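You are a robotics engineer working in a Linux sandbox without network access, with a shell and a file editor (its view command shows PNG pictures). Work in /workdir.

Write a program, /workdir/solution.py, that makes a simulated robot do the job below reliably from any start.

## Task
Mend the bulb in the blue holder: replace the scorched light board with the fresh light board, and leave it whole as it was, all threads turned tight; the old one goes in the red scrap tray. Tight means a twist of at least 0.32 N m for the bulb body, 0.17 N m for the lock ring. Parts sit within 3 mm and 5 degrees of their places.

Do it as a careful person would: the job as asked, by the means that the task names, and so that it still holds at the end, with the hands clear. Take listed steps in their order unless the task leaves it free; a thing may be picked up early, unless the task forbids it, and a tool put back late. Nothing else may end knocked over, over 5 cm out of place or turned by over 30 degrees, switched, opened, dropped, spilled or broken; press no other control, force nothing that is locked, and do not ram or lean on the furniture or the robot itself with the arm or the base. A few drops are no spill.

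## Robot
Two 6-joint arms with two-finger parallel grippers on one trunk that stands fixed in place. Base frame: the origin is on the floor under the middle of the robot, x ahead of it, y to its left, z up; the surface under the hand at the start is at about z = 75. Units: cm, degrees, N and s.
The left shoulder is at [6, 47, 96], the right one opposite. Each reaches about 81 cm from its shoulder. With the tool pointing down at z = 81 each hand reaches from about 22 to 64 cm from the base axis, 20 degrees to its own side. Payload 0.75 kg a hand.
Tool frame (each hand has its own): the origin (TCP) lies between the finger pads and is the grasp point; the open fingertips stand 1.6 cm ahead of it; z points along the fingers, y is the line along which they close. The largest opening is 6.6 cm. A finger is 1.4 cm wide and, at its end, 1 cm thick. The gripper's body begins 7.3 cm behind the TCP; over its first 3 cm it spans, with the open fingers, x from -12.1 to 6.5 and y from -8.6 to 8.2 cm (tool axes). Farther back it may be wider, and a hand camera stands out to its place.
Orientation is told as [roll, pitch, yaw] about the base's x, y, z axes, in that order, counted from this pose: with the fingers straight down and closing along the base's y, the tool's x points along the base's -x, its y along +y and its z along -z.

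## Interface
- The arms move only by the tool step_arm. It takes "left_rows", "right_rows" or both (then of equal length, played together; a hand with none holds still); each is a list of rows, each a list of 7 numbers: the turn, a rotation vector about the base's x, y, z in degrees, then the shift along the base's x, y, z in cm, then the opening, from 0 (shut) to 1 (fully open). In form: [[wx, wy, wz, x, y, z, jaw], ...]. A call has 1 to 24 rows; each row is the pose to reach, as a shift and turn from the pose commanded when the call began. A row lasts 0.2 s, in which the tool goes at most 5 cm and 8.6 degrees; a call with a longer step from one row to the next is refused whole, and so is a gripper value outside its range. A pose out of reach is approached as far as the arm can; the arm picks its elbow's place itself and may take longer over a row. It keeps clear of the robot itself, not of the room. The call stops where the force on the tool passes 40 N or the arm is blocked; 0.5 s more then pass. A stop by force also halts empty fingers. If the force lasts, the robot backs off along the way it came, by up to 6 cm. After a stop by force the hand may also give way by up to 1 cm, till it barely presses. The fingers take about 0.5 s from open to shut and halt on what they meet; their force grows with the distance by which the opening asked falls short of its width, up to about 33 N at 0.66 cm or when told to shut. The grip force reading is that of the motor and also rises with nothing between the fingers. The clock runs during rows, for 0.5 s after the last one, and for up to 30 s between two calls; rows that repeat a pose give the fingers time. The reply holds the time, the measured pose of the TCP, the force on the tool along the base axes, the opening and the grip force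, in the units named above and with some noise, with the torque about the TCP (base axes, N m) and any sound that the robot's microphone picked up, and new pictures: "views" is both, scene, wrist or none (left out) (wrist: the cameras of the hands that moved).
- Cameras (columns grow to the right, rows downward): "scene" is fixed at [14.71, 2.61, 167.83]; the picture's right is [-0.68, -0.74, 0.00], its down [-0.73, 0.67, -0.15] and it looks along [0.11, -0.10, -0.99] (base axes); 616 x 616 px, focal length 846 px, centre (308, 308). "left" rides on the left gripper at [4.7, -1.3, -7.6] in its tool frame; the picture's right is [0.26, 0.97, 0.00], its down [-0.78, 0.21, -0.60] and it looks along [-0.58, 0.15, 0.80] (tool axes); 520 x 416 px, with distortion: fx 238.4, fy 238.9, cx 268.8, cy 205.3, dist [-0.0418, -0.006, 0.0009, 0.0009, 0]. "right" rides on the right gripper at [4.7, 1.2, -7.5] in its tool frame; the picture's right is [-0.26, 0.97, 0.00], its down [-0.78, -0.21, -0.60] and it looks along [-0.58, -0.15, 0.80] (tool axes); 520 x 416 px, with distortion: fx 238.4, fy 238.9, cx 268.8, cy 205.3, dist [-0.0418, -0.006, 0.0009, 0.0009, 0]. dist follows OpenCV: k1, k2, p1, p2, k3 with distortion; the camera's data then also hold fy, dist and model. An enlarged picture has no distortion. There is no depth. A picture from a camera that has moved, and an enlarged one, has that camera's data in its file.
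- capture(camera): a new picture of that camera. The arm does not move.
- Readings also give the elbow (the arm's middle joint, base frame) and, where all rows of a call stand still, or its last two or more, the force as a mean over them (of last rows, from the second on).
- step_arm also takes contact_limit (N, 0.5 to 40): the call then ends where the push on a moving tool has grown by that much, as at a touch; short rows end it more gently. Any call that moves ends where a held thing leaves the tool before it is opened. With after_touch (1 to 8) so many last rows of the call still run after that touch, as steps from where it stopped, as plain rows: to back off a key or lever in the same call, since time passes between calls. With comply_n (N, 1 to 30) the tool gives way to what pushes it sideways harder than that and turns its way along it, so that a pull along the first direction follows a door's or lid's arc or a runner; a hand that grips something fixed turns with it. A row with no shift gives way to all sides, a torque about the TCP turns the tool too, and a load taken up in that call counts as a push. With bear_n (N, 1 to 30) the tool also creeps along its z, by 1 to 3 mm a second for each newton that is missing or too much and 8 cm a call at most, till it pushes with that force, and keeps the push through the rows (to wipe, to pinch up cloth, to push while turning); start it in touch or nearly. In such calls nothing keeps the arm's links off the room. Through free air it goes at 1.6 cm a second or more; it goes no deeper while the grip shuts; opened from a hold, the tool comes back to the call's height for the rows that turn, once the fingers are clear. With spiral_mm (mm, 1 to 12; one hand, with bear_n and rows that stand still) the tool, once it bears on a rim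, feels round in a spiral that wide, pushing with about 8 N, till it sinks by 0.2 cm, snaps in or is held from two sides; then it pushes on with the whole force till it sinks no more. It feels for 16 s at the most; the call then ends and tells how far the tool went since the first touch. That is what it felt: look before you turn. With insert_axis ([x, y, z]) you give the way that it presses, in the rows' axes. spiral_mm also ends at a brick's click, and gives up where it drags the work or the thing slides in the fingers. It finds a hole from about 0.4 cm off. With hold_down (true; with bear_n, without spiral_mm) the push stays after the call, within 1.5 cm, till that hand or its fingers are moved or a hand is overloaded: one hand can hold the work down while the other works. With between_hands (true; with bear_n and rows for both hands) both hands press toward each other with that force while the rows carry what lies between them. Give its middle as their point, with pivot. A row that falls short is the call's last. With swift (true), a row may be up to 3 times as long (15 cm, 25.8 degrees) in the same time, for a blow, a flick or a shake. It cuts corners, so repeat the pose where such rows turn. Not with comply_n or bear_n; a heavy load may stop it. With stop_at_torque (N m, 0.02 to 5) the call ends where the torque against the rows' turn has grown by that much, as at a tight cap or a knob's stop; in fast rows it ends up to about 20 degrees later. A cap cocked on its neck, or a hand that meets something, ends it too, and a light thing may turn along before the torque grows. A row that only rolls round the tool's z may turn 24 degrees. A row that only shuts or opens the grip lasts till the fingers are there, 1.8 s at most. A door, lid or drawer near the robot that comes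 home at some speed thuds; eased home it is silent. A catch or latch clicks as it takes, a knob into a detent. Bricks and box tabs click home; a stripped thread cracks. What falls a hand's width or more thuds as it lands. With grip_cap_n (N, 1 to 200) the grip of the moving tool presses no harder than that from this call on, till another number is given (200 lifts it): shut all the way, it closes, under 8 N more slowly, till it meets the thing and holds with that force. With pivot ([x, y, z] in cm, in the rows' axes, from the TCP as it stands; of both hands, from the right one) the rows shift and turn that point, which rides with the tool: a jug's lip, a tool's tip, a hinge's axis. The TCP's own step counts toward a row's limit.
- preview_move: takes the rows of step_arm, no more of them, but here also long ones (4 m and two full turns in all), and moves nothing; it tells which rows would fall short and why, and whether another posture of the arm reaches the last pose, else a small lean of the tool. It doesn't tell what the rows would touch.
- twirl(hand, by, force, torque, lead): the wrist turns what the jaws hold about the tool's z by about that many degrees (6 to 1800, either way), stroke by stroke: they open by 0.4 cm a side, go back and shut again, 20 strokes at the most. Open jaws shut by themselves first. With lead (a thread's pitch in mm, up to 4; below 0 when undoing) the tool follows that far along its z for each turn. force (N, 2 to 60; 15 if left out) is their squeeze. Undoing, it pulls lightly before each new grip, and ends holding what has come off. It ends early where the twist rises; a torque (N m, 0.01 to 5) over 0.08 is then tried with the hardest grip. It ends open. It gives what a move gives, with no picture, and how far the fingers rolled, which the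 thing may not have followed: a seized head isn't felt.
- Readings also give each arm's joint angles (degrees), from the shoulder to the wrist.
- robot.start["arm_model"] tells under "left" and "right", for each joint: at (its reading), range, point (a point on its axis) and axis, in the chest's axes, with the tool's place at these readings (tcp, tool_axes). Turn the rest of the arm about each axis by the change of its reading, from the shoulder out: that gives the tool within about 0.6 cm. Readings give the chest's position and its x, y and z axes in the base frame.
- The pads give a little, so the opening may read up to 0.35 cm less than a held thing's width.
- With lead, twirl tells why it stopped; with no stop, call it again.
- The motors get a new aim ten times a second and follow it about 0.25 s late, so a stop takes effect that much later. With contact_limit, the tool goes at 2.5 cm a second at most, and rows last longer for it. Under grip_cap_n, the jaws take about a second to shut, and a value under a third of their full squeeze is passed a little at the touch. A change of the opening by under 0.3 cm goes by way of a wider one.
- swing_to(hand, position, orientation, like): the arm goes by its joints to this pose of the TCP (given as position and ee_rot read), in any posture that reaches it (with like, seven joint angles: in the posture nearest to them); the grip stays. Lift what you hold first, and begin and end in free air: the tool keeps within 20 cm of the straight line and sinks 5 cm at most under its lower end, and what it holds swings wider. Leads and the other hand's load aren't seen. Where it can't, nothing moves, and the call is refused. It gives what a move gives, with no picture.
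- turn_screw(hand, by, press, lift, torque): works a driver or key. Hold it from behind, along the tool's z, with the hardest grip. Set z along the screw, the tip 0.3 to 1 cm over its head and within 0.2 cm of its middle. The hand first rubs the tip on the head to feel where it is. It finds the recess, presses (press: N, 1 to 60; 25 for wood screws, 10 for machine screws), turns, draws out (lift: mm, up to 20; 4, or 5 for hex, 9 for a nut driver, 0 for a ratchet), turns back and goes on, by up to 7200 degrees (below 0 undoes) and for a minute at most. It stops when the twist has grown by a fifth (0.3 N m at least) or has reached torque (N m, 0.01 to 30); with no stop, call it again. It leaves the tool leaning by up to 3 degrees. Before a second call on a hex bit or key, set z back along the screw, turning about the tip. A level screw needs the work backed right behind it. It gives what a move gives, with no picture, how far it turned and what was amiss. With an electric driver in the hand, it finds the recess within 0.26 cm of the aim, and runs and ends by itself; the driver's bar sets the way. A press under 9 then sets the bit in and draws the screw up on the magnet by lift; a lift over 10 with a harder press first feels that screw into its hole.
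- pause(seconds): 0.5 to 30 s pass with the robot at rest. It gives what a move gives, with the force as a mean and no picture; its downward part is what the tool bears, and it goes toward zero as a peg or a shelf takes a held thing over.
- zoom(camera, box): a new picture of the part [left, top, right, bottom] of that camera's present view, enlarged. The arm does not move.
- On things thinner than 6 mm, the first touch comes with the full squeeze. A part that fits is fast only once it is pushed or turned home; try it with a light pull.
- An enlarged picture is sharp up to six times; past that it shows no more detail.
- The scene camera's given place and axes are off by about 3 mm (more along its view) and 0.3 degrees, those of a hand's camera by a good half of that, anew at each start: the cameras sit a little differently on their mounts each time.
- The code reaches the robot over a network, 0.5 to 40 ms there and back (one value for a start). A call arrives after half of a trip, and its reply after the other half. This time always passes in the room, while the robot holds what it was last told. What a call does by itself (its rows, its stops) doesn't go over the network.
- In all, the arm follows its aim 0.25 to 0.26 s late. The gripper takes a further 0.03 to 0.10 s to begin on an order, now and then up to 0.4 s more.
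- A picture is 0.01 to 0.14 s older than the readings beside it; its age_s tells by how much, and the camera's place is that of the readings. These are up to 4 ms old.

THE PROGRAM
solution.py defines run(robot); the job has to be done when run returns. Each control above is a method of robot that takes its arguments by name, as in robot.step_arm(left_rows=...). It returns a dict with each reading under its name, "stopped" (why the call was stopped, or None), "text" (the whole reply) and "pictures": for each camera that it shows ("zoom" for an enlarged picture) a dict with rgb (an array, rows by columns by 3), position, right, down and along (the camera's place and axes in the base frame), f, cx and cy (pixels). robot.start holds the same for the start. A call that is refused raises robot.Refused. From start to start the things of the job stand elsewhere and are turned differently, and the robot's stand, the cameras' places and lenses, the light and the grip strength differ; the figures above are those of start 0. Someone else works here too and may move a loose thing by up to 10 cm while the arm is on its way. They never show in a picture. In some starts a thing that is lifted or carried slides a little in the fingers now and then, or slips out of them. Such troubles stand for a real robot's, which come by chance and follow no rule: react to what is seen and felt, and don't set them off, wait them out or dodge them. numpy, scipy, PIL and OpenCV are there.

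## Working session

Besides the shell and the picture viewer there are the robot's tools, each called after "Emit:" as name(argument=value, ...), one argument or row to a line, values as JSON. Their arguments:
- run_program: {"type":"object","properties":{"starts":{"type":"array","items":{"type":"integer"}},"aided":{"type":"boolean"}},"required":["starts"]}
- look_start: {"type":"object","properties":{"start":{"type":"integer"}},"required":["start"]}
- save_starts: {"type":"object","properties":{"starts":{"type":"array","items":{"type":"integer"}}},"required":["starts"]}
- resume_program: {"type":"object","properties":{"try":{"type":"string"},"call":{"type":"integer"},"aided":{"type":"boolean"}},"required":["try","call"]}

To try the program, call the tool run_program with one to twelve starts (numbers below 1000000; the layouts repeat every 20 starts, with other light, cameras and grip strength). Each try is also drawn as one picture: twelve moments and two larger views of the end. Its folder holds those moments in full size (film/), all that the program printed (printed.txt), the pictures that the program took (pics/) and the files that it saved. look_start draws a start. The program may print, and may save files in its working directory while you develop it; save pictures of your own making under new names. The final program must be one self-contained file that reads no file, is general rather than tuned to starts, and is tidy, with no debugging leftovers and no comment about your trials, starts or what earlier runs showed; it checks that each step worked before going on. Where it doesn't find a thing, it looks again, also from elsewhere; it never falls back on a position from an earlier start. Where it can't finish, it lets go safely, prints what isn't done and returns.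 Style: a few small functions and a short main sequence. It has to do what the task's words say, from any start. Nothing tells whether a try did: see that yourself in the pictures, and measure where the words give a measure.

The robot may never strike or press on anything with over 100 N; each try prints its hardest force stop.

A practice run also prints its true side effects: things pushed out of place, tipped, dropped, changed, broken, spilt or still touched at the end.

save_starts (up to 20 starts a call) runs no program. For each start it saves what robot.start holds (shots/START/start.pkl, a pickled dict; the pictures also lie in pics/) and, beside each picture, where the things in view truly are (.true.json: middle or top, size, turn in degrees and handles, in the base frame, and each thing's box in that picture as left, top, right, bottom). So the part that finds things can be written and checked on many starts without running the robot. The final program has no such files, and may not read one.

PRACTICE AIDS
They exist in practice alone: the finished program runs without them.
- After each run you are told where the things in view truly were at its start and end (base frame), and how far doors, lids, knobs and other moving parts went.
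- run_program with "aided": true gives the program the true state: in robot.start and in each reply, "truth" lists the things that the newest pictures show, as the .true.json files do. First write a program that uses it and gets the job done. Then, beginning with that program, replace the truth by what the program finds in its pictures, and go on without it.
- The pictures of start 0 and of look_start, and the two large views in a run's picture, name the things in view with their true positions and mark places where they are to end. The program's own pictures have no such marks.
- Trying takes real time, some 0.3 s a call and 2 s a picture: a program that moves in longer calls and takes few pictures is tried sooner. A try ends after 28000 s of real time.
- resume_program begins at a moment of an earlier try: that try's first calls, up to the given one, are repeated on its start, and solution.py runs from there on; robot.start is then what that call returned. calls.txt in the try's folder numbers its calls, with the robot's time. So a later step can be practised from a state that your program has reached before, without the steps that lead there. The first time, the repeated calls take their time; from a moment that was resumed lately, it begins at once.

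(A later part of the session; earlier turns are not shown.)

```bash
cd /workdir && ls && wc -l src/* final.py solution.py && cat src/p1_geom.py src/p2_const.py
```

```text
dev
final.py
old
pics
runs
shots
solution.py
src
start0
    86 src/p1_geom.py
    76 src/p2_const.py
   226 src/p3_vision.py
   274 src/p4_arm.py
   293 src/p5_bench.py
   176 src/p6_job.py
  1131 final.py
  1253 solution.py
  3515 total
from dataclasses import dataclass

import cv2
import numpy as np
from scipy import ndimage
from scipy.optimize import least_squares
from scipy.spatial import cKDTree
from scipy.spatial.transform import Rotation

# ---------------------------------------------------------------- poses (4 x 4; cm and degrees)

FINGERS_DOWN = np.diag([-1.0, 1.0, -1.0])


def turn(rotvec):
    return Rotation.from_rotvec(np.array(rotvec, float), degrees=True).as_matrix()


def rotvec(matrix):
    return Rotation.from_matrix(matrix[:3, :3]).as_rotvec(degrees=True)


def pose(point=(0, 0, 0), axes=np.eye(3)):
    out = np.eye(4)
    out[:3, :3], out[:3, 3] = axes, point
    return out


def lift(height):
    return pose((0, 0, height))


def standing(point, yaw=0.0):
    return pose(point, turn((0, 0, yaw)))


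def upright(point, yaw):
    """A tool pose with the fingers straight down."""
    return standing(point, yaw) @ pose(axes=FINGERS_DOWN)


def nudge(start, step):
    """The pose shifted by step[:3] and turned about its own origin by step[3:]."""
    return pose(start[:3, 3] + step[:3], turn(step[3:]) @ start[:3, :3])


def gap(start, goal):
    """The step that nudges start to goal."""
    return np.r_[goal[:3, 3] - start[:3, 3], rotvec(goal[:3, :3] @ start[:3, :3].T)]


def place(frame, points):
    return np.asarray(points, float) @ frame[:3, :3].T + frame[:3, 3]


def heading(tool):
    """The yaw of a tool pose."""
    return np.degrees(np.arctan2(-tool[0, 1], tool[1, 1]))


def tilt(frame):
    return np.degrees(np.arccos(min(1.0, abs(frame[2, 2]))))


def wrap(angle):
    return (angle + 180) % 360 - 180


def length(vector):
    return float(np.linalg.norm(vector))


def lathe(*profile):
    """Points on the circles (radius, height) of a turned shape."""
    angles = np.radians(np.arange(0, 360, 7.5))
    return np.array([(r * np.cos(a), r * np.sin(a), z) for r, z in profile for a in angles])


def block(xs, ys, zs):
    return np.array([(x, y, z) for x in xs for y in ys for z in zs], float)


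def sheet(centre, half, height, pitch=0.25):
    """A level grid of points round a centre."""
    xs, ys = (c + np.arange(-h, h + pitch / 2, pitch) for c, h in zip(centre, half))
    return np.stack(np.broadcast_arrays(xs[:, None], ys[None, :], float(height)), -1)


# ---------------------------------------------------------------- the things and the hand

TABLE = 75.0
RIM = 84.4                   # height of the bulb body's rim; the holder's frame has its origin there
PITCH = 0.15                 # of the lock ring's thread
THREAD = 0.3                 # its length
TIGHT = 0.58                 # N m as read: enough for the ring and for the body, which takes the same twist
TRIES = 8                    # attempts at each step

EDGE_MIN = 5                 # weakest colour step that counts as an edge
WOOD, BLUE, RED = (1, 0, -1), (-0.6, 0, 0.6), (1, -0.5, -0.5)


@dataclass(eq=False)
class Part:
    """A loose thing; its frame has the origin in the middle of its underside."""
    name: str
    model: list              # (convex shape, tint) pairs, the nearest to the camera first
    seat: float = 0.0        # height of its underside over the rim, when it is fitted
    width: float = 0.0       # where it is gripped
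    grasp: float = 0.0       # height of the TCP over its underside
    opening: float = 0.0     # of the fingers, to pass round it
    rough: float = 0.0       # how wavy its edges are

    @property
    def points(self):
        return np.vstack([shape for shape, _ in self.model])

    @property
    def in_hand(self):
        """Its frame in the tool's, when it is held as meant."""
        return pose((0, 0, self.grasp), FINGERS_DOWN)


CAP = [(2.95 * np.cos(a), 1.55 + 2.65 * np.sin(a)) for a in np.radians(np.arange(0, 91, 7.5))]
BOARD = [(lathe((0.62, 0.15), (0.62, 2.08)), None), (lathe((2.57, 0), (2.57, 0.15)), None)]
DOME = Part("dome", [(lathe((2.92, 0), *CAP), None)], 0.05, 5.85, 1.85, 6.6)
RING_TOP = [(lathe((2.16, 1.35)), None), (lathe((2.57, 1.35)), None)]
RING = Part("lock ring", [RING_TOP[0], (lathe((2.57, 0), (2.57, 1.35)), None)], -0.2, 5.08, 1.85, 6.6, 0.05)
OLD = Part("scorched board", BOARD, -0.45, 1.13, 2.15, 2.8)
FRESH = Part("fresh board", BOARD, -0.45, 1.13, 2.15, 2.8)
TRAY = Part("scrap tray", [(block((-5.5, 5.5), (-4.5, 4.5), (1.0, 2.2)), RED)])
TRAY_FLOOR = 0.4

BODY = [(1.8, -4.0), (2.89, -0.45), (2.89, 0.0)]
BASE = [(lathe((2.9, -7.8), (2.9, -7.5)), BLUE), (block((-4.51, 4.51), (-4.51, 4.51), (-9.4, -7.8)), WOOD)]
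WHOLE_BULB = [(lathe(*BODY, (2.92, DOME.seat), *[(r, z + DOME.seat) for r, z in CAP]), None)] + BASE
BULB_TOP = RIM + DOME.seat + CAP[-1][1]
POST_TOP = RIM + OLD.seat + 2.15

FULL_OPEN = 6.6
TIP = 1.6                    # of the fingers, ahead of the TCP
HAND = np.vstack([block(np.linspace(-3.6, 3.6, 5), np.linspace(-8.6, 8.6, 11), (-7.3,)),
                  block((5, 6.5), (-3, -1.5, 0, 1.5, 3), (-7.3,)),
                  block(np.linspace(-12.1, -5, 5), (-4, -2, 0, 2, 4), (-7.3,))])
CHEST = 15.5                 # how far the robot's chest stands out
STIFFNESS = 18.0             # of an arm, in N per cm
EASY_LEAN, MAX_LEAN = 9, 17  # of the tool, to reach a thing
JOINTS = [0, 1, 3, 4, 5, 6]  # the arm's real joints among the seven readings


def fingers(width):
    """The two fingers as convex bodies in the tool's frame."""
    return [np.vstack([block((-0.6, 0.6), (0, 0.6), (TIP,)), block((-0.9, 0.9), (0,), (-5.5,)),
                       block((-3, 3), (1.6, 4), (-5.5,))]) * (1, side, 1) + (0, side * width / 2, 0)
            for side in (-1, 1)]


class Mishap(Exception):
    """An attempt at a step went wrong."""


class Trouble(Exception):
    """A step can't be finished."""
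```

```bash
cd /workdir && cat src/p3_vision.py
```

```text
# ---------------------------------------------------------------- fitting outlines to pictures

class View:
    """A picture with its camera."""

    def __init__(self, picture):
        self.rgb = picture["rgb"]
        self.camera = pose(picture["position"], np.c_[picture["right"], picture["down"], picture["along"]])
        self.focal = np.array([picture["f"], picture.get("fy", picture["f"])])
        self.centre = np.array([picture["cx"], picture["cy"]])
        self.radial = picture.get("dist", (0, 0))[:2]
        self.size = np.array(self.rgb.shape[1::-1])
        self.smooth = cv2.GaussianBlur(self.rgb.astype(np.float32), (0, 0), 0.9)
        self.blind = np.zeros(self.rgb.shape[:2], np.uint8)

    def project(self, points):
        local = (np.asarray(points, float) - self.camera[:3, 3]) @ self.camera[:3, :3]
        flat = local[..., :2] / np.maximum(local[..., 2:], 0.3)
        r2 = np.minimum((flat ** 2).sum(-1, keepdims=True), 3.0)
        return self.centre + self.focal * flat * (1 + r2 * (self.radial[0] + r2 * self.radial[1]))

    def colours(self, pixels):
        """The colours at an n x m grid of pixel positions; NaN outside the picture."""
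        grid = (pixels - 0.5).astype(np.float32)
        return cv2.remap(self.smooth, grid, None, cv2.INTER_LINEAR, borderValue=(np.nan,) * 3)

    def sample(self, points):
        """The colours at an n x m grid of points; NaN where they aren't in sight."""
        pixels = self.project(points)
        cols, rows = np.moveaxis(np.clip(pixels, 0, self.size - 1).astype(int), -1, 0)
        return np.where(self.blind[rows, cols, None] > 0, np.nan, self.colours(pixels))

    def pixels_per_cm(self, point):
        return self.focal[0] / max(1.0, (point - self.camera[:3, 3]) @ self.camera[:3, 2])

    def mask(self, bodies):
        """The pixels covered by convex bodies, with a margin."""
        mask = np.zeros(self.rgb.shape[:2], np.uint8)
        for body in bodies:
            hull = cv2.convexHull(np.clip(self.project(body), -2e4, 2e4).astype(np.int32))
            cv2.fillConvexPoly(mask, hull, 1)
            cv2.polylines(mask, [hull], True, 1, 6)
        return mask


def outline(view, frame, shape, hidden):
    """Points on the visible outline of a convex shape, and their outward normals in the picture."""
    pixels = view.project(place(frame, shape))
    ring = cv2.convexHull(pixels.astype(np.float32), returnPoints=False).ravel()
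    ring = np.r_[ring, ring[0]]
    sides = np.diff(pixels[ring], axis=0)
    run = np.r_[0, np.cumsum(np.linalg.norm(sides, axis=1) + 1e-6)]
    marks = np.linspace(0, run[-1], int(np.clip(run[-1] / 4, 40, 200)), endpoint=False)
    side = np.searchsorted(run, marks, "right") - 1
    points = np.c_[tuple(np.interp(marks, run, shape[ring, k]) for k in range(3))]
    normals = sides[side][:, ::-1] * (1, -1) / np.diff(run)[side, None]
    spots = view.project(place(frame, points))
    normals *= np.sign(((spots - pixels.mean(0)) * normals).sum(1))[:, None]
    cols, rows = np.clip(spots, 0, view.size - 1).astype(int).T
    seen = ((spots > 3) & (spots < view.size - 3)).all(1) & (hidden[rows, cols] == 0)
    return points[seen], normals[seen]


def edge_strength(view, spots, normals, offsets, tint):
    """How sharply the tint (with None: any colour) falls outward, at offsets along each normal."""
    line = spots[:, None] + normals[:, None] * offsets[None, :, None]
    fall = view.colours(line - 0.7 * normals[:, None]) - view.colours(line + 0.7 * normals[:, None])
    strength = np.linalg.norm(fall, axis=2) / 1.5 if tint is None else fall @ np.array(tint, np.float32)
    return np.maximum(np.nan_to_num(strength), 0)


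def best_shift(view, spots, normals, tint, reach):
    """The shift in the picture, of reach pixels at most, that lays an outline on the most edges."""
    offsets = np.arange(-reach - 1.0, reach + 2)
    votes = np.sqrt(np.minimum(edge_strength(view, spots, normals, offsets, tint), 30))
    votes = ndimage.gaussian_filter1d(ndimage.maximum_filter1d(votes, 3, axis=1), 1 + reach / 25, axis=1)
    steps = np.arange(-reach, reach + 1, 1 + reach // 25)
    shifts = np.array([(x, y) for x in steps for y in steps if x * x + y * y <= reach ** 2])
    columns = np.rint(shifts @ normals.T + reach + 1).astype(int)
    return shifts[votes[np.arange(len(spots)), columns].sum(1).argmax()]


def find_edges(view, spots, normals, tint, window):
    """The strongest edge near each spot, to a fraction of a pixel, and whether there is one."""
    offsets = np.arange(-window, window + 0.25, 0.5)
    strength = edge_strength(view, spots, normals, offsets, tint)
    peak = (strength * (1 - 0.4 * (offsets / window) ** 2))[:, 1:-1].argmax(1) + 1
    before, top, after = (strength[np.arange(len(spots)), peak + k] for k in (-1, 0, 1))
    fine = np.clip((after - before) / (4 * np.maximum(2 * top - before - after, 1e-3)), -0.5, 0.5)
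    found = (top > EDGE_MIN) & (top >= 0.95 * np.maximum(before, after))
    return spots + normals * (offsets[peak] + fine)[:, None], found


def fit(view, model, guess, spread, reach, rough=0.0):
    """The pose at which a model's outlines lie on the picture's edges, and the share of each that does.

    spread tells how far the guess may be off (3 shifts, 3 turns). Outlines are sought within reach cm;
    the true ones may be wavy by rough cm.
    """
    step, grain = np.zeros(6), max(1.0, rough * view.pixels_per_cm(guess[:3, 3]))
    for window in (7, 5, 3, 2.5):
        frame, hidden, matches = nudge(guess, step), view.blind, []
        for shape, tint in model:
            points, normals = outline(view, frame, shape, hidden)
            hidden = hidden | view.mask([place(frame, shape)])
            if len(points) < 8:
                matches.append((points[:0], normals[:0], normals[:0], 8))
                continue
            spots = view.project(place(frame, points))
            if window == 7:
                pixels = int(reach * view.pixels_per_cm(place(frame, shape).mean(0))) + 1
                spots = spots + best_shift(view, spots, normals, tint, pixels)
            edges, found = find_edges(view, spots, normals, tint, min(window, 3 + 4 * reach) + grain - 1)
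            matches.append((points[found], normals[found], edges[found], len(points)))

        def misfits(trial):
            moved = nudge(guess, trial)
            return [((view.project(place(moved, p)) - e) * n).sum(1) / grain for p, n, e, _ in matches]

        def residuals(trial):
            misfit = np.concatenate(misfits(trial))
            soft = misfit * np.sqrt(np.log1p(misfit ** 2 + 1e-9) / (misfit ** 2 + 1e-9))
            return np.r_[0.6 * soft, trial / spread]

        step = least_squares(residuals, step, x_scale=[0.1] * 3 + [1] * 3, max_nfev=25).x
    return nudge(guess, step), [(np.abs(m) < 1.3).sum() / match[3] for m, match in zip(misfits(step), matches)]


def best(fits):
    return max(fits, key=lambda found: min(found[1]))


def zoom_box(view, points):
    """A box of the picture's own shape, inside it, round these points."""
    pixels = np.clip(view.project(points), 0, view.size)
    low, high = pixels.min(0), pixels.max(0)
    size = view.size * np.clip(((high - low) / view.size).max(), 1 / 6, 1)
    corner = np.clip((low + high - size) / 2, 0, view.size - size)
    return [int(v) for v in (*corner, *(corner + size))]


def around(frame, radius=4.5):
    return place(frame, lathe((radius, 0), (radius - 1, 3.5)))


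# ---------------------------------------------------------------- finding things in pictures

def round_things(view, grid):
    """The points of a level grid where something light, about as wide as the bulb's parts, stands out."""
    shade = np.log(view.sample(grid)[..., 2] + 10)
    light = ndimage.maximum_filter(np.nan_to_num(shade), 3)
    contrasts = []
    for angle in np.radians(np.arange(0, 360, 22.5)):
        way = np.array([np.cos(angle), np.sin(angle)]) / (grid[1, 0, 0] - grid[0, 0, 0])
        inner, outer = (ndimage.shift(image, -np.rint(way * radius), order=0, cval=np.nan)
                        for image, radius in ((light, 2.3), (shade, 3.9)))
        contrasts.append(np.nan_to_num(inner - outer))
    score = ndimage.gaussian_filter(np.percentile(contrasts, 30, axis=0), 1)
    peaks = (score == ndimage.maximum_filter(score, 21)) & (score > 0.12)
    return list(grid[peaks][np.argsort(-score[peaks])][:8])


def red_things(view, grid):
    """The pose of the largest red patch on a level grid, in a list, if it is large enough for the tray."""
    red, green, blue = np.moveaxis(view.sample(grid) + 5, -1, 0)
    labels, count = ndimage.label((red > 1.5 * green) & (blue > 0.8 * green))
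    patch = grid[labels == np.bincount(labels.ravel(), minlength=2)[1:].argmax() + 1]
    if len(patch) * (grid[1, 0, 0] - grid[0, 0, 0]) ** 2 < 25:
        return []
    centre, (along, across), angle = cv2.minAreaRect(patch[:, :2].astype(np.float32))
    return [standing((*centre, TABLE), angle if along > across else angle + 90)]


def candidates(view, part, centre, half):
    """Poses on the bench, within half (x, y) of the centre, where the part may be."""
    if part is TRAY:
        return red_things(view, sheet(centre, half, TABLE + 2))
    return [pose((*point[:2], TABLE)) for point in round_things(view, sheet(centre, half, TABLE + 0.8))]


def tones(view, frame, *circles):
    """The colours in sight on circles (radius, height) round a frame's axis."""
    colours = view.sample(place(frame, lathe(*circles))[None])[0]
    return colours[~np.isnan(colours[:, 0])] + 5


def scorched(view, frame):
    """Whether a board has a brown stain outside its circle of lights."""
    red, _, blue = tones(view, frame, (2.05, 0.15), (2.2, 0.15)).T
    return np.mean(red / blue > 1.22 * np.median(red / blue)) > 0.04


def hollow(view, frame):
    """Whether the middle of a round thing is much darker than its edge."""
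    middle, edge = tones(view, frame, (0.3, 0), (1.2, 0), (1.5, 0)), tones(view, frame, (2.35, 1.0))
    return len(middle) > 0 and np.median(middle[:, 2]) < 0.7 * np.median(edge[:, 2])


def locate(view, part, guess):
    """The pose of a thing of the part's shape that lies near the guess, else None."""
    spread = (1, 1, 0.25, 1, 1, 15 if part is TRAY else 0.01)
    frame, shares = fit(view, part.model, guess, spread, 1.5, part.rough)
    return frame if shares[-1] > 0.5 and min(shares) > 0.35 and abs(frame[2, 3] - guess[2, 3]) < 1.0 else None


def recognise(view, part, guess):
    """The part's pose if it is what lies near the guess, else None."""
    frame = locate(view, part, guess)
    if frame is None or part is TRAY:
        return frame
    if hollow(view, frame) != (part is RING) or part.model is BOARD and scorched(view, frame) != (part is OLD):
        return None
    return frame


def not_mat(view, holder, half):
    """The points round the holder where the view shows anything but the bare mat."""
    grid = sheet(holder[:2, 3], half, TABLE, 0.5)
    shade = np.log(view.sample(grid) + 10)
    mat = np.log(np.median(tones(view, holder, (7.5, TABLE - RIM), (9, TABLE - RIM)), axis=0) + 5)
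    unlike = shade - mat
    plain = (np.abs(unlike).max(-1) < 0.42) & (np.ptp(unlike, axis=-1) < 0.2)
    plain[[0, -1]] = plain[:, [0, -1]] = False
    return grid[~plain][:, :2]
```

```bash
cd /workdir && cat src/p4_arm.py
```

```text
# ---------------------------------------------------------------- the scene camera and the arms

class SceneCamera:
    def __init__(self, robot):
        self.robot, self.lens = robot, View(robot.start["pictures"]["scene"])

    def look(self, points):
        return View(self.robot.zoom(camera="scene", box=zoom_box(self.lens, points))["pictures"]["zoom"])


class Arm:
    """An arm: its kinematics, the friction lag of its joints, the error of its pose reading and its load."""

    def __init__(self, robot, side):
        start, model = robot.start, robot.start["arm_model"][side]
        chest = pose(start["chest position"], np.transpose(start["chest axes"]))
        self.robot, self.side, self.reply = robot, side, start
        self.zero = np.array(model["at"])[JOINTS]
        self.pivots = place(chest, model["point"])[JOINTS]
        self.axes = np.array([chest[:3, :3] @ model["axis"][j] / length(model["axis"][j]) for j in JOINTS])
        self.home = chest @ pose(model["tcp"], Rotation.from_matrix(np.transpose(model["tool_axes"])).as_matrix())
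        self.shoulder, elbow, wrist = self.pivots[[1, 2, 4]]
        self.reach = length(elbow - self.shoulder) + length(wrist - elbow) - 1.0
        self.wrist = place(np.linalg.inv(self.home), wrist)
        self.lens = View(start["pictures"][side])
        self.mount = np.linalg.inv(self.home) @ self.lens.camera
        self.aim, self.adrift = FINGERS_DOWN, True       # the commanded tool axes; whether they are only guessed
        self.lag, self.error, self.jaw = np.zeros(6), np.zeros(6), 1.0
        self.load, self.held, self.sounds, self.calibrated = None, None, "", False

    def sense(self, name):
        return np.array(self.reply[f"{self.side}_{name}"])

    @property
    def reading(self):
        axes = Rotation.from_euler("xyz", self.sense("ee_rot"), degrees=True).as_matrix()
        return pose(self.sense("position"), axes @ FINGERS_DOWN)

    @property
    def tool(self):
        """Where the tool truly is, as far as is known."""
        return nudge(self.reading, self.error)

    @property
    def width(self):
        return float(self.sense("gripper_width"))

    @property
    def twist(self):
        """The tool's yaw from the arm's own plane, which the last joint sets."""
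        return self.sense("joint angles")[-1] * np.sign(self.axes[-1, 2])

    @property
    def joints(self):
        """The joint readings, refined by the finer pose reading."""
        angles = self.sense("joint angles")[JOINTS]
        tool, jacobian = self.forward(angles)
        weights = np.repeat([3.0, 1.0], 3)
        system = np.vstack([jacobian * weights[:, None], np.eye(6)])
        return angles + np.linalg.lstsq(system, np.r_[gap(tool, self.reading) * weights, np.zeros(6)], rcond=None)[0]

    def forward(self, angles):
        """The tool's pose as it would be read at these joint angles, and the Jacobian."""
        chain, axes, pivots = np.eye(4), [], []
        for axis, pivot, angle in zip(self.axes, self.pivots, angles - self.zero):
            axes.append(chain[:3, :3] @ axis)
            pivots.append(place(chain, pivot))
            spin = turn(axis * angle)
            chain = chain @ pose(pivot - spin @ pivot, spin)
        tool = chain @ self.home
        return tool, np.vstack([np.radians(np.cross(axes, tool[:3, 3] - pivots).T), np.transpose(axes)])

    def inverse(self, reading, angles):
        for _ in range(12):
            tool, jacobian = self.forward(angles)
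            miss = gap(tool, reading)
            if length(miss) < 0.002:
                break
            step = np.linalg.solve(jacobian.T @ jacobian + 1e-5 * np.eye(6), jacobian.T @ miss)
            angles = angles + step / max(1.0, np.abs(step).max() / 15)
            angles[2] = max(angles[2], 14.0)
        return angles

    def bearing(self, point):
        return np.degrees(np.arctan2(point[1] - self.shoulder[1], point[0] - self.shoulder[0]))

    def over(self, point, twist):
        return upright(point, self.bearing(point) + twist)

    def within_reach(self, goal, pivot=0.0):
        """The pose, leaning no more than it must about the point so far ahead of the TCP."""
        ahead = lift(pivot)
        axis = turn((0, 0, self.bearing(goal[:3, 3]))) @ (0, -1, 0)
        for lean in np.arange(0, 45, 0.5):
            leaning = nudge(goal @ ahead, np.r_[0, 0, 0, axis * lean]) @ np.linalg.inv(ahead)
            if length(place(nudge(leaning, -self.error), self.wrist) - self.shoulder) < self.reach:
                break
        return leaning

    def stretch(self, points, height):
        """About how many degrees the tool must lean to reach points (x, y); below 0 there is reach to spare."""
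        wrists = np.asarray(points)[..., :2] - self.shoulder[:2] + place(nudge(upright((0, 0, 0), 0), -self.error),
                                                                         self.wrist)[:2]
        rise = height - self.wrist[2] - self.shoulder[2]
        return np.degrees((np.linalg.norm(wrists, axis=-1) - np.sqrt(self.reach ** 2 - rise ** 2)) / -self.wrist[2])

    def friction(self, angles):
        """How far each joint trails its command through friction, and how far it sags, in degrees."""
        lever = -np.degrees(self.forward(angles)[1][2, 1])
        return np.array([0.14, 0.017 * lever, 0.36, 0.16, 0.21, 0.2]), np.array([0, 0.024 * lever, 0.4, 0, 0, 0])

    def command(self, angles, lag):
        """The commanded pose at which the joints rest at these angles; lag is in shares of their friction."""
        trail, sag = self.friction(angles)
        return self.forward(angles + lag * trail - sag)[0]

    def shoulder_lag(self):
        """The lag of the joint that bears the arm, which shows in the force reading."""
        tool, jacobian = self.forward(self.joints)
        sweep = np.degrees(jacobian[:3, 1]) + np.cross(jacobian[3:, 1], tool[:3, :3] @ self.wrist)
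        torque = sweep @ self.sense("ft_force") + 100 * jacobian[3:, 1] @ self.sense("moment")
        return np.clip((torque / sweep[2] + 1.0) / 3.1, -1.2, 1.2)

    def play(self, steps, **options):
        """Send rows, given as steps from the commanded pose; a knock or a lost load is a mishap."""
        rows = [[float(v) for v in (*step[3:], *step[:3], self.jaw)] for step in steps]
        self.reply = self.robot.step_arm(**{self.side + "_rows": rows}, **options)
        stopped, part = self.reply["stopped"] or "", self.load
        self.sounds += self.reply.get("heard") or ""
        self.aim = turn(steps[-1][3:]) @ self.aim
        if stopped or "out of reach" in self.reply["text"]:
            if "measured" in stopped:
                self.lag = np.divide(*self.friction(self.joints)[::-1])
            self.aim, self.adrift = self.command(self.joints, self.lag)[:3, :3], True
        self.lag[1] = self.shoulder_lag()
        if part and ("left the tool" in stopped or abs(self.width - part.width) > 0.45):
            self.open(part.opening)
            raise Mishap(f"the {part.name} isn't in the fingers")
        if stopped and "stop_at_torque" not in options:
            raise Mishap(f"the {self.side} hand met something")

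    def shift(self, step, pace=2.5):
        """Move by a step in a straight line, pace cm a row, taking up each joint's lag on the way."""
        step = np.r_[step, np.zeros(6 - len(step))]
        count = int(np.clip(np.ceil(max(length(step[:3]) / pace, length(step[3:]) / 5)), 1, 23))
        first = angles = turned = self.joints
        origin, base = self.forward(first)[0], self.command(first, self.lag)
        lag, way, steps = self.lag, np.zeros(6), []
        for share in np.arange(1, count + 1) / count:
            angles = self.inverse(nudge(origin, step * share), angles)
            contrary = (angles[1] - turned[1]) * step[2] > 0
            going = np.abs(angles - turned) > (0.03, 0.3 if contrary else 0.05, 0.08, 0.1, 0.1, 0.3)
            way = np.where(going, np.sign(angles - turned), way)
            lag = np.where(going & (way * lag < 0.6), way, lag)
            turned = np.where(going, angles, turned)
            steps.append(gap(base, self.command(angles, lag)))
        self.lag = lag
        self.play([steps[0] / 2] * (length(steps[0][:3]) > 3.5) + steps)
        last = self.joints
        moved = np.abs(last - first) > (0.1, 0.2, 0.25, 0.3, 0.35, 0.3)
        way = np.where(np.abs(last - first) < 3, np.sign(last - first), way)
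        self.lag = np.where(moved, way, np.clip(lag + (angles - last) / self.friction(last)[0], -2, 2))
        self.lag[1] = self.shoulder_lag()

    def anchor(self, goal):
        """Command a nearby pose outright, so that the commanded axes are known exactly again."""
        angles = Rotation.from_matrix(goal[:3, :3] @ FINGERS_DOWN).as_euler("xyz", degrees=True)
        self.reply = self.robot.swing_to(hand=self.side, position=goal[:3, 3].tolist(), orientation=angles.tolist(),
                                         like=self.sense("joint angles").tolist())
        self.aim, self.adrift = goal[:3, :3], False

    def way_to(self, goal):
        return gap(self.reading, nudge(self.within_reach(goal), -self.error))

    def swivel(self, miss):
        """The step that makes up a sideways miss with the wrist, whose joints are the finest."""
        side = np.r_[miss[:2], 0] * min(1.0, 0.3 / (length(miss[:2]) + 1e-9))
        return np.r_[side, np.degrees(np.cross(self.tool[:3, 2], side) / length(self.wrist))]

    def move(self, goal, pace=2.5):
        self.shift(self.way_to(goal), pace)

    def settle(self, goal, within=0.1, pace=2.0):
        """Move to a pose and correct until the tool rests within so many cm of it, sideways."""
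        for attempt in range(24):
            miss, slack = self.way_to(goal), 1 + attempt / 12
            if (length(miss[:2]) > 0.3 + within or abs(miss[2]) > (0.1 + within) * slack
                    or length(miss[3:]) > (1.2 + 4 * within) * slack):
                self.shift(miss * (1 if length(miss[:3]) > 0.5 else 0.75), pace)
            elif length(miss[:2]) > within * slack:
                self.shift(0.8 * self.swivel(miss))
            else:
                return

    def roll(self, angle, rise=0.0, pace=20.0, **options):
        """Turn the last joint alone, clockwise as seen from behind the hand."""
        count = int(np.clip(np.ceil(abs(angle) / pace), 1, 24))
        self.lag[5] = -np.sign(angle * self.axes[-1, 2])
        self.play([np.r_[0, 0, rise, self.aim[:, 2] * angle] * (k + 1) / count for k in range(count)], **options)

    def travel(self, goal, height):
        """Go to a pose by way of a height that is clear of everything."""
        if self.tool[2, 3] < height - 0.7:
            self.move(lift(height - self.tool[2, 3]) @ self.tool)
        spin = self.twist - wrap(heading(goal) - self.bearing(goal[:3, 3]))
        if abs(spin) > 25:
            self.roll(spin)
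        self.move(lift(max(0.0, height - goal[2, 3])) @ goal)
        if goal[2, 3] < height - 0.7:
            self.move(goal)

    def lower(self, goal, force=12.0, until=None):
        """Go down to a pose in short steps; tells whether the tool got there before that force or sound came."""
        self.sounds = ""
        for _ in range(50):
            miss, push = self.way_to(goal), self.sense("ft_force")[2]
            if miss[2] > -0.08:
                return True
            if push > force or until and until in self.sounds:
                break
            steer = 0.7 * self.swivel(miss) * (push < 5 and length(miss[:2]) > 0.05)
            self.shift(steer + (0, 0, np.clip(miss[2] / 3, -0.5, -0.14), 0, 0, 0))
        return False

    def pull(self, force):
        """Pull the load gently upward; tells whether it came along before that force was reached."""
        start = self.tool[2, 3]
        for _ in range(30):
            self.shift((0, 0, 0.18))
            if self.tool[2, 3] > start + 0.7 or -self.sense("ft_force")[2] > force:
                break
        return self.tool[2, 3] > start + 0.7

    def open(self, width=FULL_OPEN):
        """Set the fingers' opening, first easing any push on the load so that the tool doesn't sink."""
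        gripping, self.load, push = self.load, None, self.sense("ft_force")[2]
        if gripping and push > 6:
            self.play([np.r_[0, 0, min((push - 3) / STIFFNESS, 0.8), 0, 0, 0]])
        self.jaw = width / FULL_OPEN
        if abs(self.width - width) > 0.15:
            self.play([np.zeros(6)] * 2)

    def grip(self, part, point, force=20):
        """Shut the fingers on a part that stands at this point."""
        self.jaw, self.load, self.held = 0.0, part, part.in_hand
        self.play([np.zeros(6)] * 2, grip_cap_n=force)
        offset = gap(part.in_hand, np.linalg.inv(self.tool) @ standing(point, heading(self.tool)))
        self.held = nudge(part.in_hand, offset * (1, 0, 1, 0, 1, 0))

    def look(self, points, past_load=True):
        """An enlarged picture of these points from the hand's camera, placed where it truly is."""
        self.lens.camera = self.tool @ self.mount
        view = View(self.robot.zoom(camera=self.side, box=zoom_box(self.lens, points))["pictures"]["zoom"])
        view.camera = self.mount
        carried = [place(self.held, self.load.points * 1.08)] if self.load and past_load else []
        view.blind = view.mask(fingers(self.width) + carried)
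        view.camera = self.tool @ self.mount
        return view

    def check_load(self):
        """See how the load now sits in the fingers, along which it may have slid."""
        view = self.look(around(self.tool @ self.held, 4.0), past_load=False)
        view.camera = self.mount
        fits = [fit(view, self.load.model, lift(slide) @ self.held, (0.2, 0.06, 0.2, 1, 3, 0.01), 0.6, self.load.rough)
                for slide in (0, 0.45, 0.9)]
        held, shares = max(fits, key=lambda found: found[1][-1] - 0.02 * length(gap(self.held, found[0])[3:]))
        if shares[-1] > 0.55:
            self.held = held

    def carrying(self, frame):
        """The tool's pose that brings the load to a frame."""
        return frame @ np.linalg.inv(self.held)
```

```bash
cd /workdir && cat src/p5_bench.py
```

```text
# ---------------------------------------------------------------- the bench

class Bench:
    """The arms and cameras, and what is known of the things on the bench."""

    SIZE = (22, 36)          # how far from the holder things are sought, in x and y

    def __init__(self, robot):
        self.scene, self.arms = SceneCamera(robot), [Arm(robot, "left"), Arm(robot, "right")]
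        self.holder, self.worker, self.busy = None, None, list(self.arms)
        self.places, self.clutter, self.top = {}, np.zeros((0, 2)), BULB_TOP

    def other(self, arm):
        return self.arms[arm is self.arms[0]]

    def rest(self, arm):
        if arm in self.busy:
            goal = arm.over((27, np.sign(arm.shoulder[1]) * 41, 102), 0)
            arm.travel(goal, self.top + 4)
            if arm.adrift:
                arm.anchor(goal)
            self.busy.remove(arm)

    def go(self, arm, goal):
        """Take one arm to a pose, over the bulb, with the other out of its way."""
        self.rest(self.other(arm))
        if arm.adrift:
            self.rest(arm)
        self.busy = [arm]
        arm.travel(goal, self.top + 4)

    def eyes(self):
        """The cameras that overlook the bench, one viewpoint after another."""
        loaded = [arm for arm in self.arms if arm.load]
        if not loaded:
            for arm in self.arms:
                self.rest(arm)
            if self.holder is not None:
                self.clutter = not_mat(self.scene.look(self.area()), self.holder, self.SIZE)
        yield self.scene
        x, y = (38, 0) if self.holder is None else self.holder[:2, 3]
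        for arm in loaded or self.arms:
            for twist in (0, 120, -120):
                self.go(arm, arm.over((x - 3, y + np.sign(arm.shoulder[1]) * 12, TABLE + 21), twist))
                yield arm

    def area(self):
        return sheet(self.holder[:2, 3], self.SIZE, TABLE, 4).reshape(-1, 3)

    def find_holder(self):
        for eye in self.eyes():
            grid = sheet((40, 0), (24, 32), RIM + 1.6)
            for point in round_things(eye.look(grid.reshape(-1, 3)), grid):
                view = eye.look(place(pose(point), block((-7, 7), (-7, 7), (-11, 3))))
                guesses = [standing((*point[:2], RIM), yaw) for yaw in (0, 30, -30)]
                frame, shares = best(fit(view, WHOLE_BULB[::2], guess, (2, 2, 0.3, 1, 1, 15), 1.5) for guess in guesses)
                if min(shares) > 0.55:
                    self.holder = standing((*frame[:2, 3], RIM), heading(frame))
                    self.places = {part: self.seat(part) for part in (DOME, RING, OLD)}
                    return
        raise Trouble("the bulb in its holder is nowhere to be seen")

    def seat(self, part, yaw=0.0, rise=0.0):
        return standing(self.holder[:3, 3] + (0, 0, part.seat + rise), yaw)

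    def where(self, part):
        """Where a part is: in a hand, else as last seen, else as a search finds it."""
        for arm in self.arms:
            if arm.load is part:
                return arm.tool @ arm.held
        if part not in self.places:
            self.places[part] = self.search(part)
        return self.places[part]

    def fitted(self, part):
        """Whether a part is in its seat on the bulb, or so nearly that it may be fast."""
        return length(gap(self.seat(part), self.where(part))[:3]) < 0.55

    def search(self, part):
        for eye in self.eyes():
            for guess in candidates(eye.look(self.area()), part, self.holder[:2, 3], self.SIZE):
                frame = recognise(eye.look(around(guess, 8 if part is TRAY else 5)), part, guess)
                if frame is not None:
                    return frame
            frame = self.on_bulb(part) if eye is self.scene and self.worker and part is not TRAY else None
            if frame is not None:
                return frame
        raise Trouble(f"the {part.name} is nowhere to be seen")

    def on_bulb(self, part):
        """Look at the bulb from just above: the pose of the part on it, or None if it isn't there."""
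        arm = self.worker
        self.go(arm, arm.over((*self.holder[:2, 3], self.top + 4), np.clip(arm.twist, -150, 150)))
        arm.open()
        self.realign(arm)
        view, model = arm.look(around(self.seat(part))), RING_TOP if part is RING else part.model
        frame, shares = best(fit(view, model, self.seat(part, 0, rise), (0.2, 0.2, 0.2, 1.5, 1.5, 0.01),
                                 0.3 + rise / 2, part.rough) for rise in (0, 0.4, 0.8))
        return frame if min(shares) > 0.45 + 4 * part.rough else None

    def spy(self, arm, part):
        """Look from close by at a part where it was last seen, and give its pose."""
        guess = self.places.pop(part)
        frame = locate(arm.look(around(guess, 8 if part is TRAY else 4.8)), part, guess)
        if frame is None:
            raise Mishap(f"the {part.name} isn't where it was")
        self.places[part] = frame
        return frame

    def realign(self, arm):
        """Refine an arm's error by a look at the holder's foot from just over the bulb."""
        view = arm.look(around(self.holder, 5))
        view.blind |= view.mask([place(self.holder, lathe(*BODY, (2.95, 1.5)))])
        frame, shares = fit(view, BASE, self.holder, (0.3, 0.3, 0.1, 0.3, 0.3, 1), 0.6)
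        if min(shares) > 0.6:
            arm.error[:2] -= gap(self.holder, frame)[:2]

    def clear_of(self, point):
        """The clutter without what stands at this point."""
        return self.clutter[np.linalg.norm(self.clutter - point[:2], axis=1) > 3.9]

    def best_yaw(self, arm, part, point):
        """The yaw at which the hand, at a part on the bench, keeps clearest of all else."""
        clutter = cKDTree(self.clear_of(point))
        tips = block((-0.7, 0.7), np.outer((-1, 1), part.opening / 2 + np.array([0.8, 1.8])).ravel(), (TIP,))

        def merit(twist):
            tool = arm.within_reach(arm.over(point + (0, 0, part.grasp), twist))
            hand = place(tool, HAND)
            beside = np.linalg.norm(hand[:, :2] - self.holder[:2, 3], axis=1) - 3
            room = min(np.maximum(beside, hand[:, 2] - self.top).min(), hand[:, 0].min() - CHEST)
            ends = place(tool, tips)
            room = min(room, 2) + min(clutter.query(ends[:, :2])[0].min(), 1.5)
            return room - 0.5 * np.ptp(ends[:, 2]) - 0.002 * abs(twist - arm.twist)

        return arm.bearing(point) + max(range(-150, 151, 10), key=merit)

    def free_spot(self, arms):
        """A bare place on the mat near the holder that these arms reach."""
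        spots = sheet(self.holder[:2, 3], (9, 20), TABLE, 0.5).reshape(-1, 3)
        room = cKDTree(self.clutter).query(spots[:, :2])[0]
        distance = np.linalg.norm(spots[:, :2] - self.holder[:2, 3], axis=1)
        stretch = np.max([arm.stretch(spots, TABLE + 2) for arm in arms], axis=0)
        merit = (np.minimum(room, 4.3) - 0.12 * np.maximum(stretch + 4, 0) - 0.01 * stretch - 0.04 * distance
                 - 0.5 * np.maximum(11 - distance, 0) - 0.5 * np.maximum(CHEST + 9 - spots[:, 0], 0))
        merit[(room < 3.1) | (stretch > MAX_LEAN)] = -np.inf
        if np.isinf(merit.max()):
            raise Trouble("there is no room on the mat to put a part down")
        return spots[merit.argmax()]


# ---------------------------------------------------------------- calibrating the arms on the bulb

def calibrate(bench, arm):
    """Find the error of an arm's pose reading and its camera's true place; tells whether it saw the bulb enough."""
    holder, mount, readings, cameras = bench.holder, arm.mount, [], []

    def misfit(errors):
        misses = [gap(nudge(reading, errors[:6]) @ nudge(mount, errors[6:]), camera) / np.repeat((0.03, 0.12), 3)
                  for reading, camera in zip(readings, cameras)]
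        return np.r_[np.concatenate(misses), errors[6:] / 0.25]

    for twist in (0, 0, 140, 70, -70, -140):
        goal = arm.within_reach(arm.over(holder[:3, 3] + (0, 0, 8.5 if readings else 11), twist), 9)
        bench.go(arm, goal)
        view = arm.look(place(holder, np.r_[block((-6, 6), (-6, 6), (-8,)), lathe((4.2, 0), (3.7, 3))]))
        frame = holder if readings else fit(view, WHOLE_BULB[::2], holder, (1, 1, 0.7, 4, 4, 3), 3.5)[0]
        frame, shares = fit(view, WHOLE_BULB, frame, (0.5, 0.5, 0.4, 2, 2, 2), 0.8)
        if min(shares[0], shares[2]) > 0.6:
            readings.append(arm.reading)
            cameras.append(holder @ np.linalg.inv(frame) @ view.camera)
            errors = least_squares(misfit, np.r_[arm.error, np.zeros(6)], loss="soft_l1").x
            arm.error, arm.mount = errors[:6], nudge(mount, errors[6:])
    return len(readings) >= 3


def feel_height(bench, arm):
    """Touch the top of the dome with shut fingers, to learn the camera's height over their tips."""
    touch = arm.over((*bench.holder[:2, 3], BULB_TOP + TIP), 0)
    bench.go(arm, lift(2.4) @ touch)
    arm.open(0)
    arm.settle(lift(1.8) @ touch, 0.25)
    if not arm.lower(lift(-0.7) @ touch, 10) and abs(arm.tool[2, 3] - touch[2, 3]) < 0.7:
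        excess = arm.tool[2, 3] - touch[2, 3]
        arm.error[2] -= excess
        arm.mount[2, 3] -= excess
    arm.move(lift(2.4) @ touch)


# ---------------------------------------------------------------- taking parts up and putting them down

def fetch(bench, arm, part):
    """Pick up a part that lies loose, looking at it again on the way down."""
    frame = bench.where(part)
    yaw = bench.best_yaw(arm, part, frame[:3, 3])

    def grasp(height):
        return upright(frame[:3, 3] + (0, 0, part.grasp + height), yaw)

    arm.open(part.opening)
    bench.go(arm, grasp(7))
    for height in (7, 2.4):
        arm.settle(grasp(height), 0.06 * height + 0.05)
        frame = bench.spy(arm, part)
    del bench.places[part]
    arm.settle(grasp(2.4), 0.15)
    if not arm.lower(grasp(0), 10) and arm.tool[2, 3] > grasp(0.6)[2, 3]:
        raise Mishap(f"the fingers don't get round the {part.name}")
    arm.grip(part, frame[:3, 3])
    bench.clutter = bench.clear_of(frame[:3, 3])
    arm.move(grasp(3), 1)


def take_hold(bench, arm, part, twist, force=20):
    """Grip a part that sits on the bulb, with the hand's axis on the bulb's and the fingertips clear of the rim."""
    point = bench.seat(part)[:3, 3]
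    grasp = arm.over(point + (0, 0, part.grasp + 0.4 * (part is RING)), twist)
    arm.open(part.opening)
    bench.go(arm, lift(bench.top + 4 - grasp[2, 3]) @ grasp)
    arm.settle(lift(2) @ grasp, 0.15)
    bench.realign(arm)
    if not arm.lower(lift(0.05) @ grasp, 10):
        raise Mishap(f"the fingers don't get round the {part.name}")
    arm.settle(grasp, 0.08, 1)
    bench.places.pop(part, None)
    arm.grip(part, point, force)


def unscrew(bench, arm):
    """Turn the ring back under a light pull, stroke by stroke, until it comes off; tells whether it did."""
    for _ in range(7):
        take_hold(bench, arm, RING, -160, 30)
        if arm.pull(4):
            return True
        arm.roll(-20, pace=4)
        arm.roll(-300, PITCH * 0.8, 15)
        if arm.pull(9):
            return True
    return False


def take_off(bench, arm, part):
    """Take a part off the bulb."""
    if part is not RING:
        take_hold(bench, arm, part, 0)
    if not (unscrew(bench, arm) if part is RING else arm.pull(25)):
        raise Mishap(f"the {part.name} doesn't come off")
    arm.move(lift(POST_TOP + 4 - arm.tool[2, 3]) @ arm.tool, 1)


def set_down(bench, arm, point, yaw):
    """Lower the load until it rests on a point, and let go."""
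    part = arm.load
    arm.check_load()
    goal = arm.carrying(standing(point, yaw))
    arm.settle(lift(4.6) @ goal, 0.3)
    arm.lower(lift(-0.8) @ goal, 7)
    if bench.where(part)[2, 3] > point[2] + 0.8 + 0.05 * tilt(bench.where(part)):
        raise Mishap(f"something lies where the {part.name} is to go")
    bench.places[part] = pose((*bench.where(part)[:2, 3], point[2]))
    arm.open(part.opening)
    arm.move(lift(4) @ arm.tool, 1)


def park(bench, arm, arms):
    """Put an arm's load down on the mat, within reach of these arms."""
    spot = bench.free_spot(arms)
    yaw = bench.best_yaw(arm, arm.load, spot)
    bench.clutter = np.vstack([bench.clutter, (spot + lathe((1.5, 0), (3, 0)))[:, :2]])
    bench.go(arm, arm.carrying(standing(spot + (0, 0, 5.5), yaw)))
    set_down(bench, arm, spot, yaw)


def strain(bench, arm, part):
    """How far an arm must lean to get at a part; one that isn't calibrated counts as out of reach."""
    point = bench.where(part)[:3, 3]
    return max(arm.stretch(point, point[2] + 2.5), 0 if arm.calibrated else 2 * MAX_LEAN)


def pick_up(bench, arm, part):
    """Get a part into this hand, by way of the other one if it lies too far off."""
    def grab(hand):
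        (take_off if bench.fitted(part) else fetch)(bench, hand, part)

    other = bench.other(arm)
    if not (arm.load or other.load) and strain(bench, arm, part) > max(strain(bench, other, part), EASY_LEAN):
        grab(other)
    if other.load:
        park(bench, other, bench.arms)
    if not arm.load:
        grab(arm)
```

```bash
cd /workdir && cat src/p6_job.py
```

```text
# ---------------------------------------------------------------- the steps of the job

def prepare(bench):
    """Find the things, choose the arm that works on the bulb and calibrate both."""
    bench.find_holder()
    fresh = bench.where(FRESH)
    bench.where(TRAY)
    for arm in bench.arms:
        arm.calibrated = arm.calibrated or calibrate(bench, arm)
    worker = min(bench.arms, key=lambda arm: max(arm.stretch(bench.holder[:2, 3], RIM + 4), -3)
                 + 0.5 * (arm.stretch(fresh[:2, 3], TABLE + 2) > 0))
    if not worker.calibrated:
        raise Mishap("the hand's camera doesn't make out the bulb")
    feel_height(bench, worker)
    bench.worker = worker


def put_aside(bench, part):
    """Take a part off the bulb and lay it on the mat."""
    if bench.worker.load or bench.where(part)[2, 3] > RIM - 2:
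        pick_up(bench, bench.worker, part)
        bench.top = POST_TOP
        park(bench, bench.worker, [bench.worker])


def in_tray(bench):
    offset = place(np.linalg.inv(bench.where(TRAY)), bench.where(OLD)[:3, 3])
    return abs(offset[0]) < 3 and abs(offset[1]) < 2 and not any(arm.load for arm in bench.arms)


def scrap(bench):
    """Take the scorched board out and lay it in the tray."""
    if in_tray(bench):
        return
    arm = min(bench.arms, key=lambda hand: (max(strain(bench, hand, TRAY), MAX_LEAN), not hand.load,
                                            strain(bench, hand, OLD), hand is not bench.worker))
    pick_up(bench, arm, OLD)
    point = bench.where(TRAY)[:3, 3]
    yaw = bench.best_yaw(arm, OLD, point)
    bench.go(arm, arm.carrying(standing(point + (0, 0, 10), yaw)))
    set_down(bench, arm, (*bench.spy(arm, TRAY)[:2, 3], TABLE + TRAY_FLOOR), yaw)
    bench.spy(arm, OLD)
    if not in_tray(bench):
        raise Mishap("the scorched board isn't in the tray")


def offer(bench, part, twist):
    """Bring a part to just over its seat on the bulb; gives the tool's pose at which it would sit there."""
    arm = bench.worker
    pick_up(bench, arm, part)
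    yaw = arm.bearing(bench.holder[:3, 3]) + twist
    bench.go(arm, arm.carrying(bench.seat(part, yaw, POST_TOP + 1.9 - RIM - part.seat)))
    for height, within in ((2.2, 0.15), (1.0, 0.07)):
        arm.check_load()
        bench.realign(arm)
        arm.settle(arm.carrying(bench.seat(part, yaw, height - part.seat)), within, 1)
    return arm.carrying(bench.seat(part, yaw))


def check_seat(bench, part):
    """Let go of a part and see that it sits home."""
    bench.worker.open(part.opening)
    frame = bench.on_bulb(part)
    if frame is not None:
        bench.places[part] = frame
    if frame is None or not bench.fitted(part) or tilt(frame) > 5 or "pop" in bench.worker.sounds.split("snap")[-1]:
        raise Mishap(f"the {part.name} doesn't sit right")


def press_in(bench, part):
    """Press a part on to the bulb till it snaps home."""
    arm = bench.worker
    home = offer(bench, part, 0)
    bench.top = BULB_TOP if part is DOME else POST_TOP
    arm.lower(lift(-0.5) @ home, 18, "snap")
    if "snap" not in arm.sounds:
        arm.shift((0, 0, 1.5), 0.5)
        raise Mishap(f"the {part.name} doesn't snap home")
    check_seat(bench, part)


def tighten(bench, arm):
    """Turn the ring on until the twist is reached; tells whether it ran down its thread and got tight."""
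    turned, whole = 0.0, 360 * THREAD / PITCH
    for _ in range(7):
        take_hold(bench, arm, RING, 160, 200)
        arm.shift((0, 0, -0.1))
        turned += arm.twist
        run = min(300, whole - 110 - turned + arm.twist)
        if run > 20:
            arm.roll(run, -PITCH * run / 360, 12, stop_at_torque=0.35)
        for _ in range(110):
            if arm.sense("moment")[2] > TIGHT:
                return turned - arm.twist > 0.7 * whole
            if arm.twist < -160:
                break
            arm.roll(8 if arm.sense("moment")[2] < 0.2 else 2.5)
        turned -= arm.twist
    return False


def screw_on(bench):
    """Start the ring on its thread and turn it tight."""
    arm = bench.worker
    home = offer(bench, RING, 150)
    arm.lower(lift(-0.2) @ home, 8)
    arm.roll(30, -0.05, 6)
    if not tighten(bench, arm):
        raise Mishap("the lock ring doesn't go on tight")
    check_seat(bench, RING)


def check_scrap(bench):
    """See from above that the scorched board still lies in the tray, and put it there if not."""
    for part in (OLD, TRAY):
        bench.places.pop(part, None)
    scrap(bench)


def recover(bench):
    """After a mishap, let go of what may be fast on the bulb, and rise."""
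    for arm in bench.busy:
        if arm.load and bench.fitted(arm.load):
            arm.open(arm.load.opening)
        if arm.tool[2, 3] < bench.top + 3:
            arm.shift((0, 0, 2), 1)


def let_go(bench):
    """Put down whatever is held and take both hands clear."""
    for arm in bench.arms:
        if arm.load and bench.fitted(arm.load):
            arm.open(arm.load.opening)
        elif arm.load:
            park(bench, arm, [arm])
    for arm in bench.arms:
        bench.rest(arm)


def attempt(bench, step, *parts):
    """Do a step, again after each mishap; gives the reason if it can't be done."""
    reason = None
    for _ in range(TRIES):
        try:
            if reason:
                recover(bench)
            return step(bench, *parts)
        except (Mishap, bench.scene.robot.Refused) as mishap:
            reason = str(mishap)
        except Trouble as trouble:
            return str(trouble)
    return reason


STEPS = [("find the things", prepare),
         ("pull the dome off", put_aside, DOME),
         ("unscrew the lock ring", put_aside, RING),
         ("take the scorched board to the scrap tray", scrap),
         ("press the fresh board in", press_in, FRESH),
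         ("screw the lock ring tight", screw_on),
         ("press the dome on", press_in, DOME),
         ("see that the scorched board still lies in the tray", check_scrap)]


def run(robot):
    bench = Bench(robot)
    for number, (_, *step) in enumerate(STEPS):
        reason = attempt(bench, *step)
        if reason:
            print(f"Stopped: {reason}. Not done: {'; '.join(name for name, *_ in STEPS[number:])}.")
            break
    reason = attempt(bench, let_go)
    if reason:
        print(f"The hands aren't clear: {reason}.")
```

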